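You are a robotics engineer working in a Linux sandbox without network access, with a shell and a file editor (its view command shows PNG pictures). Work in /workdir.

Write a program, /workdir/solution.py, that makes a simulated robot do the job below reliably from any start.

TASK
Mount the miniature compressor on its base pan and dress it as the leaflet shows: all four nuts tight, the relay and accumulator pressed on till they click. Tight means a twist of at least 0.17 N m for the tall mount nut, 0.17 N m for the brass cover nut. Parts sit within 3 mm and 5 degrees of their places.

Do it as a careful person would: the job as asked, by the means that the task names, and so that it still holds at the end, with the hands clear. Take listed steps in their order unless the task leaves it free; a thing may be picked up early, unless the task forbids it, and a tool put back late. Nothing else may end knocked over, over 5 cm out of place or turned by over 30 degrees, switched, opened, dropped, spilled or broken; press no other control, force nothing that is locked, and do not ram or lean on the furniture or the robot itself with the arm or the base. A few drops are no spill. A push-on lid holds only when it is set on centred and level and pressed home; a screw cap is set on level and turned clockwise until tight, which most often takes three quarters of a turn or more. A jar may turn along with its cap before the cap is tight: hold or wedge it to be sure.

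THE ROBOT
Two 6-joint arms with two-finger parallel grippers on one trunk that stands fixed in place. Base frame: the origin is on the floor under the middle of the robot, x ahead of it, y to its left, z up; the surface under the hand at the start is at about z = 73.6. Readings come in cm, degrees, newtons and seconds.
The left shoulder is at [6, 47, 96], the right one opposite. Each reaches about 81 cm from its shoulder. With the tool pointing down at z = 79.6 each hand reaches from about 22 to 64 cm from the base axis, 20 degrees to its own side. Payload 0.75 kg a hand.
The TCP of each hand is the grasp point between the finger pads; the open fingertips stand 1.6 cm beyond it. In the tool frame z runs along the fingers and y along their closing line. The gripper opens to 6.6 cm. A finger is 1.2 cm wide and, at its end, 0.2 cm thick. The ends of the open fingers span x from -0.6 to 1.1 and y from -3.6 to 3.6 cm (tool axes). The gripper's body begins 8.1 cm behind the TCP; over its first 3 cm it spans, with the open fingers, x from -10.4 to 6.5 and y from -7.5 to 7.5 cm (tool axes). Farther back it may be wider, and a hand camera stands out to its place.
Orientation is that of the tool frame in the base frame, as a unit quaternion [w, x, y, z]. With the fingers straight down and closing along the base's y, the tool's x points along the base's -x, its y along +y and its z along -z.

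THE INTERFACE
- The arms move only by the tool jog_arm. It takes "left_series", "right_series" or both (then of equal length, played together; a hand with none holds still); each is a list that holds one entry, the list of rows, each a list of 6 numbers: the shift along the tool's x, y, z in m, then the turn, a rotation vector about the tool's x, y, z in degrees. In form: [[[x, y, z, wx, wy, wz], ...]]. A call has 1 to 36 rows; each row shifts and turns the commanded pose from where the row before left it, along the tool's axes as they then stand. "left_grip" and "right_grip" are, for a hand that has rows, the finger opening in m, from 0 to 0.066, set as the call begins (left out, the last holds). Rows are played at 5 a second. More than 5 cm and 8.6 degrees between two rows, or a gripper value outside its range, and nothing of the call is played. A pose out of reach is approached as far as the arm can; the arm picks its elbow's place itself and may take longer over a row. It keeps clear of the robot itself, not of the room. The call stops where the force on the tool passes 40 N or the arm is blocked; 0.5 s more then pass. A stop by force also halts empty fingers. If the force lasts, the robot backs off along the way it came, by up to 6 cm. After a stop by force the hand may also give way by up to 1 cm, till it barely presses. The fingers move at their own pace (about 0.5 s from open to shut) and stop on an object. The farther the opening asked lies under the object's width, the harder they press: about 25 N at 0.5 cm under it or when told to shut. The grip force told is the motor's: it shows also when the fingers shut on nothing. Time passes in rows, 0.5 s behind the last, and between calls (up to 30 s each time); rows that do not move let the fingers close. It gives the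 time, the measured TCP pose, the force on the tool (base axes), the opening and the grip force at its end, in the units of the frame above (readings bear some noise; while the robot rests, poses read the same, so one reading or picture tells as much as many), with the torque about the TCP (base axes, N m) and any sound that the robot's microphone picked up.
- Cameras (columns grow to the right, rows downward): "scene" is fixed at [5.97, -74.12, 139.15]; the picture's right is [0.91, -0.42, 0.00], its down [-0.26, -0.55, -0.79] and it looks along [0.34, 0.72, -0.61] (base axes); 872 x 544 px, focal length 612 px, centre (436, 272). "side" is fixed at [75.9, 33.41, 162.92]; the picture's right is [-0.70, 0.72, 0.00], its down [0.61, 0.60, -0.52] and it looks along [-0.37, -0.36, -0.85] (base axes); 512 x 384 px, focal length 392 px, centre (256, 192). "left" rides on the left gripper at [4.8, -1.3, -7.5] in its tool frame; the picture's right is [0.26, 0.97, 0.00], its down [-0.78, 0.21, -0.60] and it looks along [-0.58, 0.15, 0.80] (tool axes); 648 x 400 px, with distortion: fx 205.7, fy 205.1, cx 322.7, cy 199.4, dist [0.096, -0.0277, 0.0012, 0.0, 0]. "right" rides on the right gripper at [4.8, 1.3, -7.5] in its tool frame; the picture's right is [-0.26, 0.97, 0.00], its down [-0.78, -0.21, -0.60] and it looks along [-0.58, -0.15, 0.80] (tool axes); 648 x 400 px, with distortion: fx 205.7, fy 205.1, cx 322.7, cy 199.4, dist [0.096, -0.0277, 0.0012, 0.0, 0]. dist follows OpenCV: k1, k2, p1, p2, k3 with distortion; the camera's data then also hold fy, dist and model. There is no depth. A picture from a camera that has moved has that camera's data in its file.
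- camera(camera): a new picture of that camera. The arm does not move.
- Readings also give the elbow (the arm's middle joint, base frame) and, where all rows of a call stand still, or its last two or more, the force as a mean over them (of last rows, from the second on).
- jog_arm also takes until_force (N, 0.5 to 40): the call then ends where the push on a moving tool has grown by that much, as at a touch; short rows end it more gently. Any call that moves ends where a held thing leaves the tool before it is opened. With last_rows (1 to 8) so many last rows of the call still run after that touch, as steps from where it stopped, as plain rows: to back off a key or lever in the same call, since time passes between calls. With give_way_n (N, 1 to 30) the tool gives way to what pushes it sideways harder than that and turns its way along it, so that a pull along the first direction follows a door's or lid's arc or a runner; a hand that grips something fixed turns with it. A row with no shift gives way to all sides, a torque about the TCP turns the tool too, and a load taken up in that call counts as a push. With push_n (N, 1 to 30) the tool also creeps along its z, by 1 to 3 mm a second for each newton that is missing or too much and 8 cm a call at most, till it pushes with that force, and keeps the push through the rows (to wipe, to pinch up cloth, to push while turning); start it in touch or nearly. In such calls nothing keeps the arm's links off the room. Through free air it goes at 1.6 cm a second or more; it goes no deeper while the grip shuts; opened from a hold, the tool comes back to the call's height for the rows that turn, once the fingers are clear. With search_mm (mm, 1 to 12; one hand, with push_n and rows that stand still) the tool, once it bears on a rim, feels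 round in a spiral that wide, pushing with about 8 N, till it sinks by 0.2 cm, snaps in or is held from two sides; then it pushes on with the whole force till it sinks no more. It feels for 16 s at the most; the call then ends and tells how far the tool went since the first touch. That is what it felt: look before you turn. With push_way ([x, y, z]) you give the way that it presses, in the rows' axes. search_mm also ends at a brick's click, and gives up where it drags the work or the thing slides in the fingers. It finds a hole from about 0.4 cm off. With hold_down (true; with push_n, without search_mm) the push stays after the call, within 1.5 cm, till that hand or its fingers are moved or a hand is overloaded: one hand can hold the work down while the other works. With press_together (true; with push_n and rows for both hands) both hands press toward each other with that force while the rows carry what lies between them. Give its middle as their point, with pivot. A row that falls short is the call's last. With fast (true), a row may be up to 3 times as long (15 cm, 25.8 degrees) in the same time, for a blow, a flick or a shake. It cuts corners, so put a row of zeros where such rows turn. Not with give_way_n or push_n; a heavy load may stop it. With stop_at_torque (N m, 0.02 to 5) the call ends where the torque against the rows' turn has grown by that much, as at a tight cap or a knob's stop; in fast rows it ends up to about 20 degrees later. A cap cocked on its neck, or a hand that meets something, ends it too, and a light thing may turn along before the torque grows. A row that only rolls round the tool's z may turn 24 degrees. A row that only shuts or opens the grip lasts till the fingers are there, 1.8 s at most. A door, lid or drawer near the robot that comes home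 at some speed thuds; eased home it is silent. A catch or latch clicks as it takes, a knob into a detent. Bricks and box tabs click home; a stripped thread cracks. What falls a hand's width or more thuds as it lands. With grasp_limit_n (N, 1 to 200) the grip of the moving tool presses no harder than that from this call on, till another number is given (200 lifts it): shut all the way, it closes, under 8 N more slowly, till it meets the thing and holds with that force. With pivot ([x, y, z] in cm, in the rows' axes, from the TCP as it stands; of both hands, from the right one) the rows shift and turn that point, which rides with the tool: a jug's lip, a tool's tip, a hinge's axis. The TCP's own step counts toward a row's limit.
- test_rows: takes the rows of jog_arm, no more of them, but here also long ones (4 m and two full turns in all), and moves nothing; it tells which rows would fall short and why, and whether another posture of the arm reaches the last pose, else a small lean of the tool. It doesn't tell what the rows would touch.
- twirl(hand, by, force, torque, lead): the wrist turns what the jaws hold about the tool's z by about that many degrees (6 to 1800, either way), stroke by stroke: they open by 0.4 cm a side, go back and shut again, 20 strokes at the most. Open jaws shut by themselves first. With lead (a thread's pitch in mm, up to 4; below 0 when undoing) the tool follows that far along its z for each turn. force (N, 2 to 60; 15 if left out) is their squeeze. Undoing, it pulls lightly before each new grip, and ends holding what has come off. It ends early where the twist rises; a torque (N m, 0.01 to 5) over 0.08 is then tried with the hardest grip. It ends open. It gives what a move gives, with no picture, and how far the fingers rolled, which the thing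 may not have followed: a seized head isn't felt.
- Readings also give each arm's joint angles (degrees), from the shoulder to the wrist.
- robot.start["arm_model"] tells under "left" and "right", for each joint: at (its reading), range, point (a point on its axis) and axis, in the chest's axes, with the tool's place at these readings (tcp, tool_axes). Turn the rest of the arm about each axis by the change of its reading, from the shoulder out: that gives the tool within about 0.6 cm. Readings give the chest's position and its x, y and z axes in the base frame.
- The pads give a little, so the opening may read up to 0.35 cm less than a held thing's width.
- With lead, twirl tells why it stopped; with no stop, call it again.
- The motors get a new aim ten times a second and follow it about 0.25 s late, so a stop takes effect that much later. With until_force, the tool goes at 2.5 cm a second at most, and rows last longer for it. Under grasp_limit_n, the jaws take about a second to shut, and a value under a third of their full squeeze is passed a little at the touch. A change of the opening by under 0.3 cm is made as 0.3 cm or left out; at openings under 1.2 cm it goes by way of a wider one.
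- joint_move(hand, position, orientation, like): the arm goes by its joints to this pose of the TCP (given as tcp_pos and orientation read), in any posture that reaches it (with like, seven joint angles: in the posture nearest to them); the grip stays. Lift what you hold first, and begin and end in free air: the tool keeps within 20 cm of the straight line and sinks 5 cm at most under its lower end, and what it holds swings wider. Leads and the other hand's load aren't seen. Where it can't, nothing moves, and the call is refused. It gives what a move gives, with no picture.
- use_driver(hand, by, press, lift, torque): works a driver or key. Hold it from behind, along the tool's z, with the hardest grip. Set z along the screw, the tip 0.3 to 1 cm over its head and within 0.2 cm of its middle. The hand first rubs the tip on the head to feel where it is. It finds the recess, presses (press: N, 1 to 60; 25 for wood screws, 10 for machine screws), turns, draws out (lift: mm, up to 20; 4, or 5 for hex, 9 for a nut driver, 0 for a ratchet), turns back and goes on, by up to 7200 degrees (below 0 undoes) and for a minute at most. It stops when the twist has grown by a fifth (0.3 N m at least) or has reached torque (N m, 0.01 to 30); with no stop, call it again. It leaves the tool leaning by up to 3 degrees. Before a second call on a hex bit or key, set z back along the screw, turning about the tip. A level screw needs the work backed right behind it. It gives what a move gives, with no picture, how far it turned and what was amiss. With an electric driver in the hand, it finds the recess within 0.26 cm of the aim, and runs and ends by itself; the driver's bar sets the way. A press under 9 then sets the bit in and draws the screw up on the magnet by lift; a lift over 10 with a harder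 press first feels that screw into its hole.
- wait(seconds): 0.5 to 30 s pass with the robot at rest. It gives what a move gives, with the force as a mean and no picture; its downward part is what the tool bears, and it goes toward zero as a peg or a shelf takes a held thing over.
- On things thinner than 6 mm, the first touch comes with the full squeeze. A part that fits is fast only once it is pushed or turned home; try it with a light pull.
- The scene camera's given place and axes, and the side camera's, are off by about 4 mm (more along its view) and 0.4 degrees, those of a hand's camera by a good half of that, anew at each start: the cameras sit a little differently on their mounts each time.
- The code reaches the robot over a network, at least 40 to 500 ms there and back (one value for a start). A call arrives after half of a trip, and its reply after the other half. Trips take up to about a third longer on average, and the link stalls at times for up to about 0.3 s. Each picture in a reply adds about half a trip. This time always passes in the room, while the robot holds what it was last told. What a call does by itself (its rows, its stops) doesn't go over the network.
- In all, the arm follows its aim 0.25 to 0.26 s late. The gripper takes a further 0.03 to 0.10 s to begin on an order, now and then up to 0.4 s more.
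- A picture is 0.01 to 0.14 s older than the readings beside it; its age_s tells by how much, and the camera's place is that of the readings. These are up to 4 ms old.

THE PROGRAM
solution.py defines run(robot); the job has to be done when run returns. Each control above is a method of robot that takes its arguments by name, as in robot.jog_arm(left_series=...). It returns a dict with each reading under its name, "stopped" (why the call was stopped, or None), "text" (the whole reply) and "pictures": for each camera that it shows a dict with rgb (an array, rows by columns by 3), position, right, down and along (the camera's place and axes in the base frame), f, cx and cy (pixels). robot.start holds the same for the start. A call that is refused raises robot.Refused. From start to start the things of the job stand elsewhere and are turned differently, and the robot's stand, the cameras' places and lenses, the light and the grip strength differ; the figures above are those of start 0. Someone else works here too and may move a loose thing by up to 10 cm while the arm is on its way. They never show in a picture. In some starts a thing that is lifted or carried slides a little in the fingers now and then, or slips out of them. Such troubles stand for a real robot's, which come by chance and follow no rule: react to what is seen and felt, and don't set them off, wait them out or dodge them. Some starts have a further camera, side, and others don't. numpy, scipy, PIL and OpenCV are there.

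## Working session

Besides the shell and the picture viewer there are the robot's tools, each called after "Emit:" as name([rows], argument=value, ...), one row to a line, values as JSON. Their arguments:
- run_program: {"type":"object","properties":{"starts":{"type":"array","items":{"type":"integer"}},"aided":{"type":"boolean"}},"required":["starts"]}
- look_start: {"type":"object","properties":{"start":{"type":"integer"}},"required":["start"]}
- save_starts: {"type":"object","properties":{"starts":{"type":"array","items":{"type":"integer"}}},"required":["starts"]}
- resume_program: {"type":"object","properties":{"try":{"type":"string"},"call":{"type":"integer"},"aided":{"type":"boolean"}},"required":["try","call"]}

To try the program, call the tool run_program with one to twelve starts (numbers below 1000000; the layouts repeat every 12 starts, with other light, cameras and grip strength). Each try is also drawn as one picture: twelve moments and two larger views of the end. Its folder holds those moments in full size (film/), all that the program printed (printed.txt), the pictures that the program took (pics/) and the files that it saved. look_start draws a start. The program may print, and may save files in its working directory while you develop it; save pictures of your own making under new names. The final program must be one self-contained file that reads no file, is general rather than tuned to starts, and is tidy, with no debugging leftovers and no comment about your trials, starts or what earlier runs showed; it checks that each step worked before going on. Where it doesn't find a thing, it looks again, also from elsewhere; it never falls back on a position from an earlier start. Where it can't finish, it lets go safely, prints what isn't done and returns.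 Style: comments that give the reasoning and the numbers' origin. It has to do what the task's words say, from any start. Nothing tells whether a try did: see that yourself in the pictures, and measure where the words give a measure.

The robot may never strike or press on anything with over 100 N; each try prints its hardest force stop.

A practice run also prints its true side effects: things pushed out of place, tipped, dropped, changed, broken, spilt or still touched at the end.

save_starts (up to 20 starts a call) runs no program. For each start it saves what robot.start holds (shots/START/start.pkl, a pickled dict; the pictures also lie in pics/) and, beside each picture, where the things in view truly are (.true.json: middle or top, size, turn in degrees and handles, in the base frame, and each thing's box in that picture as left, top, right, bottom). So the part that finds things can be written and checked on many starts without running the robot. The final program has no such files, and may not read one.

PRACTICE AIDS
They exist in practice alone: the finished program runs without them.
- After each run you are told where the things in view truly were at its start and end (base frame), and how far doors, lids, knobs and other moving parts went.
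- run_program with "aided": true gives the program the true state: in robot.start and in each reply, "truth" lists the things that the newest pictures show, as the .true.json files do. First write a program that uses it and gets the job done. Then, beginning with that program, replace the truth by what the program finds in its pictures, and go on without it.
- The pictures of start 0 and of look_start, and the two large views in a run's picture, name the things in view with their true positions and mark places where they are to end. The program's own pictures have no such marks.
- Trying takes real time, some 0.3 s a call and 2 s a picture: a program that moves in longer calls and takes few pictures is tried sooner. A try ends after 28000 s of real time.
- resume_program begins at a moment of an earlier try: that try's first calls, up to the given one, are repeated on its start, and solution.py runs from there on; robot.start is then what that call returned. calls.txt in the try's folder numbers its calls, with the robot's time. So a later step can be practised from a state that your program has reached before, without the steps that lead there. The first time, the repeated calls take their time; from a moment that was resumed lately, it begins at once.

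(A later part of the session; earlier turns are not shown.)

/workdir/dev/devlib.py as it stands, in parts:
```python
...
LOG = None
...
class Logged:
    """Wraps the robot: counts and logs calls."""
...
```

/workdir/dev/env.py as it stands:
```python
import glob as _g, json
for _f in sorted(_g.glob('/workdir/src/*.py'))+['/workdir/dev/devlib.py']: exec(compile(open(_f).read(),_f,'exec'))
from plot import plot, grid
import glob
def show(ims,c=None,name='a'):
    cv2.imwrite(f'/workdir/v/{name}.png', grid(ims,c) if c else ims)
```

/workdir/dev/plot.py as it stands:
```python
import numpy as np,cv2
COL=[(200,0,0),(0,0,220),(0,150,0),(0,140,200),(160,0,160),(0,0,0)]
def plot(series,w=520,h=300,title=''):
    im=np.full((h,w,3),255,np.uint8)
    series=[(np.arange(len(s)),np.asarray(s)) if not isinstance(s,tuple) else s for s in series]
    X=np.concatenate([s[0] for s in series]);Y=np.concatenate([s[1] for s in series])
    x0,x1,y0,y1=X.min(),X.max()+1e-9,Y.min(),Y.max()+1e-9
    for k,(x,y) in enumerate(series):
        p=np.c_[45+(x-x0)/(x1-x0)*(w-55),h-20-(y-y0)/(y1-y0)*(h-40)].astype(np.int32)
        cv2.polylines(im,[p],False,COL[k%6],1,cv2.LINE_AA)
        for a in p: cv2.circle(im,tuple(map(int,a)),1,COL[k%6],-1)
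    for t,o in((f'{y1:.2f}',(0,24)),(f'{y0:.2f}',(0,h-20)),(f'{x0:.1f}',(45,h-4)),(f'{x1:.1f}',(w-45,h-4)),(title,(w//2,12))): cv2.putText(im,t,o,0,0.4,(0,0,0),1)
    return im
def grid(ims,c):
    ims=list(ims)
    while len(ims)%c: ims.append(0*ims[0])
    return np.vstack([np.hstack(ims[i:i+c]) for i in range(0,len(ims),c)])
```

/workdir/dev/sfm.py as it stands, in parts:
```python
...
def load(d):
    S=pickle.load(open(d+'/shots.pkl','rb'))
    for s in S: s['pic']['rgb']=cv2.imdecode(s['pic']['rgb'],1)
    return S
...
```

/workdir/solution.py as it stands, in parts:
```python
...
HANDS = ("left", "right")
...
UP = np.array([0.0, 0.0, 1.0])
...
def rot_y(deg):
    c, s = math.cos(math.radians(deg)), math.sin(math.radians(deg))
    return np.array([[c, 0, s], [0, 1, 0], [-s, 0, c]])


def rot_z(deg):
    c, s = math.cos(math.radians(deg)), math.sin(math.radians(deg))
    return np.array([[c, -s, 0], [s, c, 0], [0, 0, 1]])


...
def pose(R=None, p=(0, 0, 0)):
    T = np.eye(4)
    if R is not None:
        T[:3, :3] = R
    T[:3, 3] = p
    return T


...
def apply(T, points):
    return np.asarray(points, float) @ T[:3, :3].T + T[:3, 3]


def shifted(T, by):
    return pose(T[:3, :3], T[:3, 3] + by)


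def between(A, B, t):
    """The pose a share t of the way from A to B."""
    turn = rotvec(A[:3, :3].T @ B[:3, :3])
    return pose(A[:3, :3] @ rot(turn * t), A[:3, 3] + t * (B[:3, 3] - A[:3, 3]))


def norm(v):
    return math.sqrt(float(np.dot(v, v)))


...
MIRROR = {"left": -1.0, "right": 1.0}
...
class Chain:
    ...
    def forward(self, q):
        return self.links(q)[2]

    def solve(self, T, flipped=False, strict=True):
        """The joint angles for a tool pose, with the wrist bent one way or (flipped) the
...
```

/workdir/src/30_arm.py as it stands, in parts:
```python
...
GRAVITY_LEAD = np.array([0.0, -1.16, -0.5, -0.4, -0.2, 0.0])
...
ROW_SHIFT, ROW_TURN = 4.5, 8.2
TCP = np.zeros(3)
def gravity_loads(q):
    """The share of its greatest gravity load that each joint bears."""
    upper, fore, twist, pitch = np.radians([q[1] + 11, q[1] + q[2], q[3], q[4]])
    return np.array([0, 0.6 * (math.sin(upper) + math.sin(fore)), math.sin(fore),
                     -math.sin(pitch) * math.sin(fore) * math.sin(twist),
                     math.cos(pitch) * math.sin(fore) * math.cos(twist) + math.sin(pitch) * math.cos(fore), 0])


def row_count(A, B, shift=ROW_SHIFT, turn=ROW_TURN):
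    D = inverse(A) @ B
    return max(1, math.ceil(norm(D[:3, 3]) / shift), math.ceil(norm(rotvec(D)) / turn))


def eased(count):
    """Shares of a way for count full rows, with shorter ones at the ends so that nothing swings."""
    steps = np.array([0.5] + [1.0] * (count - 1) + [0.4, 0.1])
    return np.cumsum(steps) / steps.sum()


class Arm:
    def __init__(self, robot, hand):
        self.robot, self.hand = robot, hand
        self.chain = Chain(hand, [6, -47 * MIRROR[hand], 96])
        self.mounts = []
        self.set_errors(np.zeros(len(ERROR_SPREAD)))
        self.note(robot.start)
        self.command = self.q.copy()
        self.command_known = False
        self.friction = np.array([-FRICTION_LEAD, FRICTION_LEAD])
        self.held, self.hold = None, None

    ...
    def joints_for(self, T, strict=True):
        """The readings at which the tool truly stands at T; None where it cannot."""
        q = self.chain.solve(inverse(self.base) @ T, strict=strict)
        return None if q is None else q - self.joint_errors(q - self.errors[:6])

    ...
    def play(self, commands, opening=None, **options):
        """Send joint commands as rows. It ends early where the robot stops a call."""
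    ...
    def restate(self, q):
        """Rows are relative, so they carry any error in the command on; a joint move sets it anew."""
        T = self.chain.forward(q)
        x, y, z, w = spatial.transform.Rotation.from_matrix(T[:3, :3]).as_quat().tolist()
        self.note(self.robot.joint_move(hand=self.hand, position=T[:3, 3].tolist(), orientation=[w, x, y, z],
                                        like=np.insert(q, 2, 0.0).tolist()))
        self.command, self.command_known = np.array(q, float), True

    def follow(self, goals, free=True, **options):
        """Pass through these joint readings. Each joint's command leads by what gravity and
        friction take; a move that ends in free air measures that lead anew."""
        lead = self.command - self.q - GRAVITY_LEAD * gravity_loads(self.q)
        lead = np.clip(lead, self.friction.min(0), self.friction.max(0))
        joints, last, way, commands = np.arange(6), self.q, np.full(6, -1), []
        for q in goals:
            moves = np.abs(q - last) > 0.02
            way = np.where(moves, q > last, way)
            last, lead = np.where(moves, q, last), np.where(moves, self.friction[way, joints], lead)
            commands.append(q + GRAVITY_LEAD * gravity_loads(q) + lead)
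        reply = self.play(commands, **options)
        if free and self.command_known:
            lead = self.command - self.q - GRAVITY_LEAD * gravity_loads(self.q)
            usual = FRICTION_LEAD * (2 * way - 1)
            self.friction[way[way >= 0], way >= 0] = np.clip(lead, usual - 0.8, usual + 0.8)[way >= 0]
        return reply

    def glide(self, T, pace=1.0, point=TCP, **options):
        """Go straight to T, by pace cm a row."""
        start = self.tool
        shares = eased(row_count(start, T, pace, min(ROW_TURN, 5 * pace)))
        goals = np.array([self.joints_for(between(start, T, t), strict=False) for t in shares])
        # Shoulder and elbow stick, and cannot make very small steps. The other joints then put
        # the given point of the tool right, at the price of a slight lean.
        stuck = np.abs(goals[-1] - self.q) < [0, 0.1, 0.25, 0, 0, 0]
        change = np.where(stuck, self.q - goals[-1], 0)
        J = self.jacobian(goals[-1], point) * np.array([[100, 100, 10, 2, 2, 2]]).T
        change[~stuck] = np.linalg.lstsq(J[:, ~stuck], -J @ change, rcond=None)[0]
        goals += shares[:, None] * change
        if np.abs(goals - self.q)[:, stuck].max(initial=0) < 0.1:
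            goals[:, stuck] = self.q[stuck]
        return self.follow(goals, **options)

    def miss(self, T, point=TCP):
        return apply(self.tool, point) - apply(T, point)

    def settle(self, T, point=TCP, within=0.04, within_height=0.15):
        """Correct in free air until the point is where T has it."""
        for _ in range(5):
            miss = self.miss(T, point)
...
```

View /workdir/v/a.png

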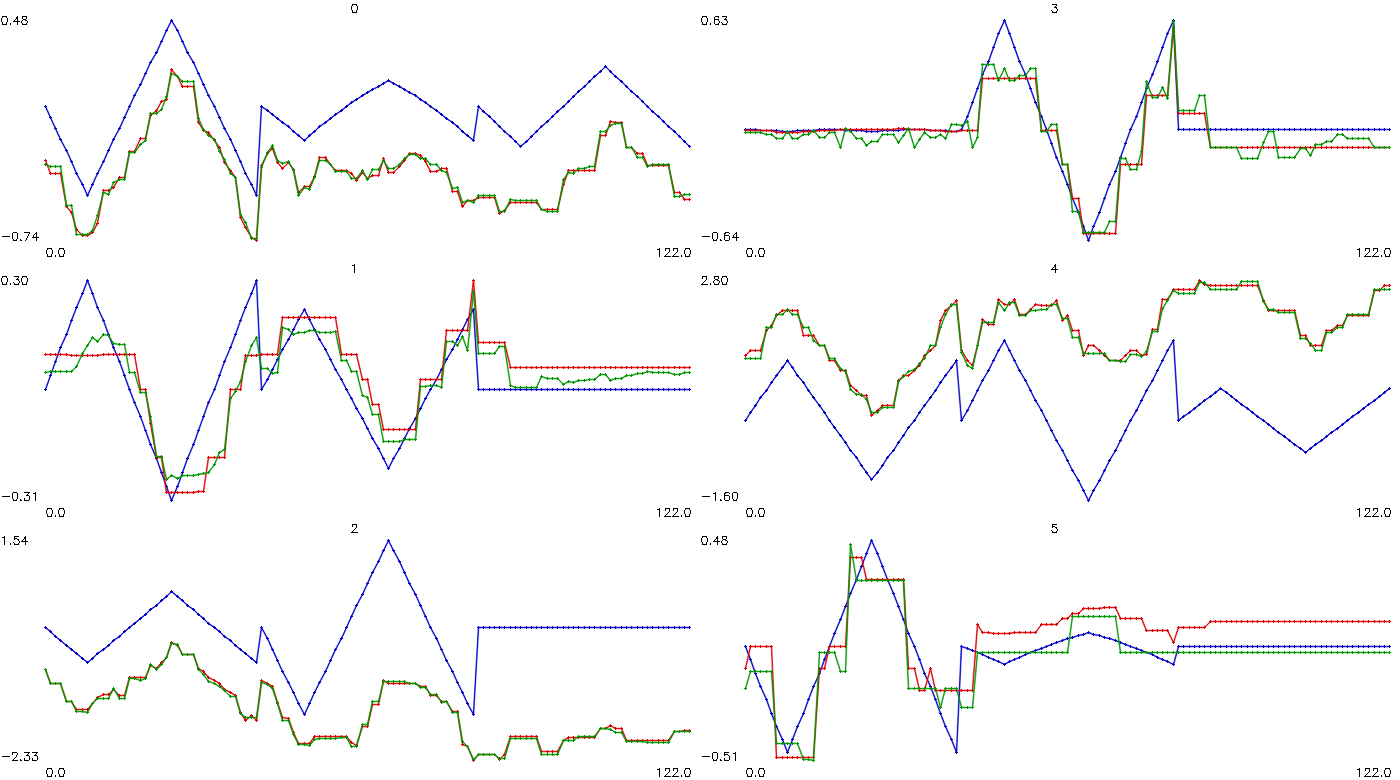

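```bash
cd /workdir; python3 - <<'EOF'
s=open('src/30_arm.py').read()
i=s.index('    def follow(self')
s=s[:i]+'''    def follow(self, goals, free=True, **options):
        """Pass through these joint readings. Each joint's command leads by what gravity and
        friction take; what a move through free air still misses is added to the next."""
        last, commands = self.q, []
        for q in goals:
            self.way = np.clip(self.way + (q - last) / REVERSAL, -1, 1)
            last = q
            commands.append(q + GRAVITY_LEAD * gravity_loads(q) + FRICTION_LEAD * self.way + self.trim)
        reply = self.play(commands, **options)
        if free and not reply["stopped"]:
            self.trim = np.clip(self.trim + GAIN * (goals[-1] - self.q), -1.5, 1.5)
        return reply

    def glide(self, T, pace=1.0, **options):
        """Go straight to T, by pace cm a row."""
        start = self.tool
        shares = eased(row_count(start, T, pace, min(ROW_TURN, 5 * pace)))
        return self.follow([self.joints_for(between(start, T, t), strict=False) for t in shares], **options)

    def miss(self, T, point=TCP):
        return apply(self.tool, point) - apply(T, point)

    def nudge(self, shift):
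        command = self.chain.solve(shifted(self.chain.forward(self.command), shift), strict=False)
        self.trim += KEEP * (command - self.command)
        self.play([command])

    def settle(self, T, point=TCP, within=0.05, within_height=0.2):
        """Correct in free air until the point is where T has it."""
        for n in range(8):
            miss = self.miss(T, point)
            if norm(miss[:2]) < within and abs(miss[2]) < within_height:
                break
            self.nudge(-0.8 * miss)
        return n

    def set_opening(self, opening, **options):
        return self.play([self.command], opening, **options)


'''
s=s.replace("self.friction = np.array([-FRICTION_LEAD, FRICTION_LEAD])","self.way, self.trim = np.zeros(6), np.zeros(6)")
open('src/30_arm.py','w').write(s)
EOF
cat > dev/e9.py <<'EOF'
PARK=np.array([-10,-15,100,0,95,0.])
def run(robot):
    global LOG,GAIN,KEEP,REVERSAL,FRICTION_LEAD; LOG=open('log.txt','w')
    robot=Logged(robot)
    arms=[Arm(robot,h) for h in HANDS]; D=[]; rng=np.random.default_rng()
    for a in arms: a.restate(PARK)
    for a in arms:
      for v,(GAIN,KEEP,REVERSAL,FRICTION_LEAD) in enumerate([(0,0.5,0.2,[.08,.75,.44,.15,.24,.15]),(0.5,0.5,0.2,[.08,.75,.44,.15,.24,.15]),(0.5,0.5,0.2,[.08,.9,.1,.1,.1,.1]),(0,1,np.array([.2,.2,1,1,1,1]),[.08,.85,.3,.1,.2,.1])]):
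        a.trim[:]=0
        for reach,tilt in ((48,0),(56,0),(66,40)):
            s=MIRROR[a.hand]
            T=pose(rot_z(s*(62+rng.uniform(-20,20)))@rot_y(180-tilt),a.chain.shoulder+rot_z(s*66)@[reach,0,2])
            q=a.chain.solve(T)
            if q is None: continue
            a.restate(q)
            for dz in (-3,-2.5,-0.7,-2,3):
                T=shifted(T,UP*dz); q0=a.q; a.glide(T,0.5); m=a.miss(T); rec=(q0,a.command,a.q); n=a.settle(T)
                D.append((v,reach,dz,n,m@rot_z(s*66),a.miss(T),rec))
      a.restate(PARK)
    pickle.dump(D,open('d.pkl','wb'))
EOF
cat src/[1-4]*.py dev/devlib.py dev/e9.py > solution.py
```

```text
(no output)
```

Emit:
run_program(starts=[1,5])

```text
start 1: the program ran to its end; ended at 655 s after 625 calls; force stops 0; side effects: none; picture: runs/012_start1/film.png
truly, at the start (base frame, cm): miniature compressor middle [66.5, -24.5, 80.7], turned -79.0 degrees; black rubber mount middle [56.8, 25.2, 75.8], turned -173.0 degrees; red rubber bush middle [39.7, 26.7, 75.7], turned 148.0 degrees; black rubber mount middle [57.5, 16.5, 75.8], turned 96.0 degrees; red rubber bush middle [48.1, 33.0, 75.7], turned -131.0 degrees; black rubber mount middle [63.8, 18.4, 75.8], turned -166.0 degrees; red rubber bush middle [65.3, 24.5, 75.7], turned 41.0 degrees; overload protector middle [43.1, -25.0, 75.0], turned 82.0 degrees; round terminal cover middle [50.4, -35.8, 76.4], turned 159.0 degrees; tall mount nut middle [53.4, 35.7, 75.3], turned -14.0 degrees; tall mount nut middle [64.1, 32.9, 76.2], turned -28.0 degrees; tall mount nut middle [49.4, 20.8, 76.2], turned 90.0 degrees; suction accumulator middle [44.8, -7.0, 76.5], turned 0.0 degrees; blue start relay middle [36.8, 16.2, 75.0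], turned 117.0 degrees; brass cover nut middle [41.8, -15.6, 74.8], turned -165.0 degrees; beige kit board middle [56.7, -1.5, 75.1], turned -79.0 degrees
truly, at the end (base frame, cm): miniature compressor middle [66.5, -24.5, 80.7], turned -79.0 degrees; black rubber mount middle [56.8, 25.2, 75.8], turned -173.0 degrees; red rubber bush middle [39.7, 26.7, 75.7], turned 148.0 degrees; black rubber mount middle [57.5, 16.5, 75.8], turned 96.0 degrees; red rubber bush middle [48.1, 33.0, 75.7], turned -131.0 degrees; black rubber mount middle [63.8, 18.4, 75.8], turned -166.0 degrees; red rubber bush middle [65.3, 24.5, 75.7], turned 41.0 degrees; overload protector middle [43.1, -25.0, 75.0], turned 82.0 degrees; round terminal cover middle [50.4, -35.8, 76.4], turned 159.0 degrees; tall mount nut middle [53.4, 35.7, 75.3], turned -14.0 degrees; tall mount nut middle [64.1, 32.9, 76.2], turned -28.0 degrees; tall mount nut middle [49.4, 20.8, 76.2], turned 90.0 degrees; suction accumulator middle [44.8, -7.0, 76.5], turned 0.0 degrees; blue start relay middle [36.8, 16.2, 75.0], turned 117.0 degrees; brass cover nut middle [41.8, -15.6, 74.8], turned -165.0 degrees; short return bend middle [61.8, 54.2, 76.7], turned -79.0 degrees

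start 5: the program ran to its end; ended at 688 s after 669 calls; force stops 0; side effects: none; picture: runs/012_start5/film.png
truly, at the start (base frame, cm): miniature compressor middle [64.3, -24.2, 81.2], turned -79.0 degrees; black rubber mount middle [37.0, 32.9, 75.9], turned -130.0 degrees; red rubber bush middle [55.6, 36.7, 75.7], turned -99.0 degrees; black rubber mount middle [58.9, 20.2, 76.2], turned 125.0 degrees; red rubber bush middle [43.8, 29.1, 76.1], turned 154.0 degrees; black rubber mount middle [47.2, 35.6, 75.8], turned -65.0 degrees; red rubber bush middle [43.6, 11.9, 76.1], turned -89.0 degrees; overload protector middle [52.1, -18.9, 76.3], turned -135.0 degrees; round terminal cover middle [46.1, -12.9, 76.8], turned -82.0 degrees; tall mount nut middle [44.4, 22.7, 76.6], turned -106.0 degrees; tall mount nut middle [59.1, 31.4, 76.6], turned -172.0 degrees; tall mount nut middle [34.4, 26.2, 76.6], turned 155.0 degrees; suction accumulator middle [50.4, -38.1, 76.9], turned 84.0 degrees; blue start relay middle [37.4, 10.3, 76.4], turned 153.0 degrees; brass cover nut middle [38.1, -1.5, 75.6], turned 99.0 degrees; base pan middle [58.0, 1.1, 78.2], turned -79.0 degrees
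truly, at the end (base frame, cm): miniature compressor middle [64.3, -24.2, 81.2], turned -79.0 degrees; black rubber mount middle [37.0, 32.9, 75.9], turned -130.0 degrees; red rubber bush middle [55.6, 36.7, 75.7], turned -99.0 degrees; black rubber mount middle [58.9, 20.2, 76.2], turned 125.0 degrees; red rubber bush middle [43.8, 29.1, 76.1], turned 154.0 degrees; black rubber mount middle [47.2, 35.6, 75.8], turned -65.0 degrees; red rubber bush middle [43.6, 11.9, 76.1], turned -89.0 degrees; overload protector middle [52.1, -18.9, 76.3], turned -135.0 degrees; round terminal cover middle [46.1, -12.9, 76.8], turned -82.0 degrees; tall mount nut middle [44.4, 22.7, 76.6], turned -106.0 degrees; tall mount nut middle [59.1, 31.4, 76.6], turned -172.0 degrees; tall mount nut middle [34.4, 26.2, 76.6], turned 155.0 degrees; suction accumulator middle [50.4, -38.1, 76.9], turned 84.0 degrees; blue start relay middle [37.4, 10.3, 76.4], turned 153.0 degrees; brass cover nut middle [38.1, -1.5, 75.6], turned 99.0 degrees; short return bend middle [59.2, 54.5, 77.2], turned -79.0 degrees
```

```bash
cd /workdir/dev; cat > t5.py <<'EOF'
from env import *
D=sum((pickle.load(open(f,'rb')) for f in glob.glob('../runs/012_start*/d.pkl')),[])
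for v in range(4):
    for dz in (-3,-2.5,-0.7,-2,3):
        d=[x for x in D if x[0]==v and x[2]==dz]; m=np.array([x[4] for x in d])
        print(v,dz,len(d),'mean',m.mean(0),'sd',m.std(0),'n',np.mean([x[3] for x in d]).round(1),max(x[3] for x in d))
R=np.array([x[6] for x in D]); ims=[]
for j in range(6):
    x=np.clip(R[:,2,j]-R[:,0,j],-3,3); y=(R[:,1]-R[:,2]-[GRAVITY_LEAD*gravity_loads(q) for q in R[:,2]])[:,j]
    ims.append(plot([(x[i:i+1],y[i:i+1]) for i in range(len(x))],400,260,str(j)))
show(ims,3)
EOF
python3 t5.py
```

```text
0 -3 12 mean [-0.02 -0.04 -0.21] sd [0.08 0.07 0.25] n 3.1 7
0 -2.5 12 mean [0.02 0.02 0.05] sd [0.06 0.07 0.19] n 3.8 7
0 -0.7 12 mean [ 0.03 -0.01  0.09] sd [0.07 0.04 0.18] n 3.3 7
0 -2 12 mean [0.11 0.01 0.27] sd [0.1  0.04 0.25] n 2.4 7
0 3 12 mean [ 0.06 -0.02 -0.05] sd [0.06 0.07 0.25] n 3.7 7
1 -3 12 mean [ 0.02 -0.04 -0.23] sd [0.1  0.08 0.21] n 4.8 7
1 -2.5 12 mean [-0.03  0.02  0.13] sd [0.08 0.06 0.18] n 2.9 7
1 -0.7 12 mean [ 0.03 -0.03  0.11] sd [0.06 0.06 0.2 ] n 3.2 7
1 -2 12 mean [0.01 0.03 0.06] sd [0.06 0.09 0.17] n 2.1 7
1 3 12 mean [ 0.01  0.01 -0.16] sd [0.09 0.06 0.3 ] n 3.0 7
2 -3 12 mean [ 0.11 -0.02  0.09] sd [0.07 0.07 0.22] n 5.2 7
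2 -2.5 12 mean [-0.01 -0.01 -0.06] sd [0.09 0.06 0.22] n 4.8 7
2 -0.7 12 mean [ 0.05 -0.01  0.09] sd [0.08 0.07 0.22] n 4.0 7
2 -2 12 mean [0.06 0.01 0.17] sd [0.08 0.07 0.19] n 3.4 7
2 3 12 mean [-0.1   0.04 -0.14] sd [0.08 0.1  0.23] n 5.1 7
3 -3 12 mean [-0.01  0.01 -0.28] sd [0.13 0.12 0.32] n 4.9 7
3 -2.5 12 mean [ 0.05  0.01 -0.03] sd [0.13 0.08 0.33] n 5.2 7
3 -0.7 12 mean [ 0.08 -0.02  0.3 ] sd [0.13 0.04 0.34] n 3.8 7
3 -2 12 mean [0.03 0.   0.09] sd [0.13 0.06 0.36] n 4.0 7
3 3 12 mean [ 0.   -0.03  0.19] sd [0.1  0.1  0.48] n 4.2 7
```

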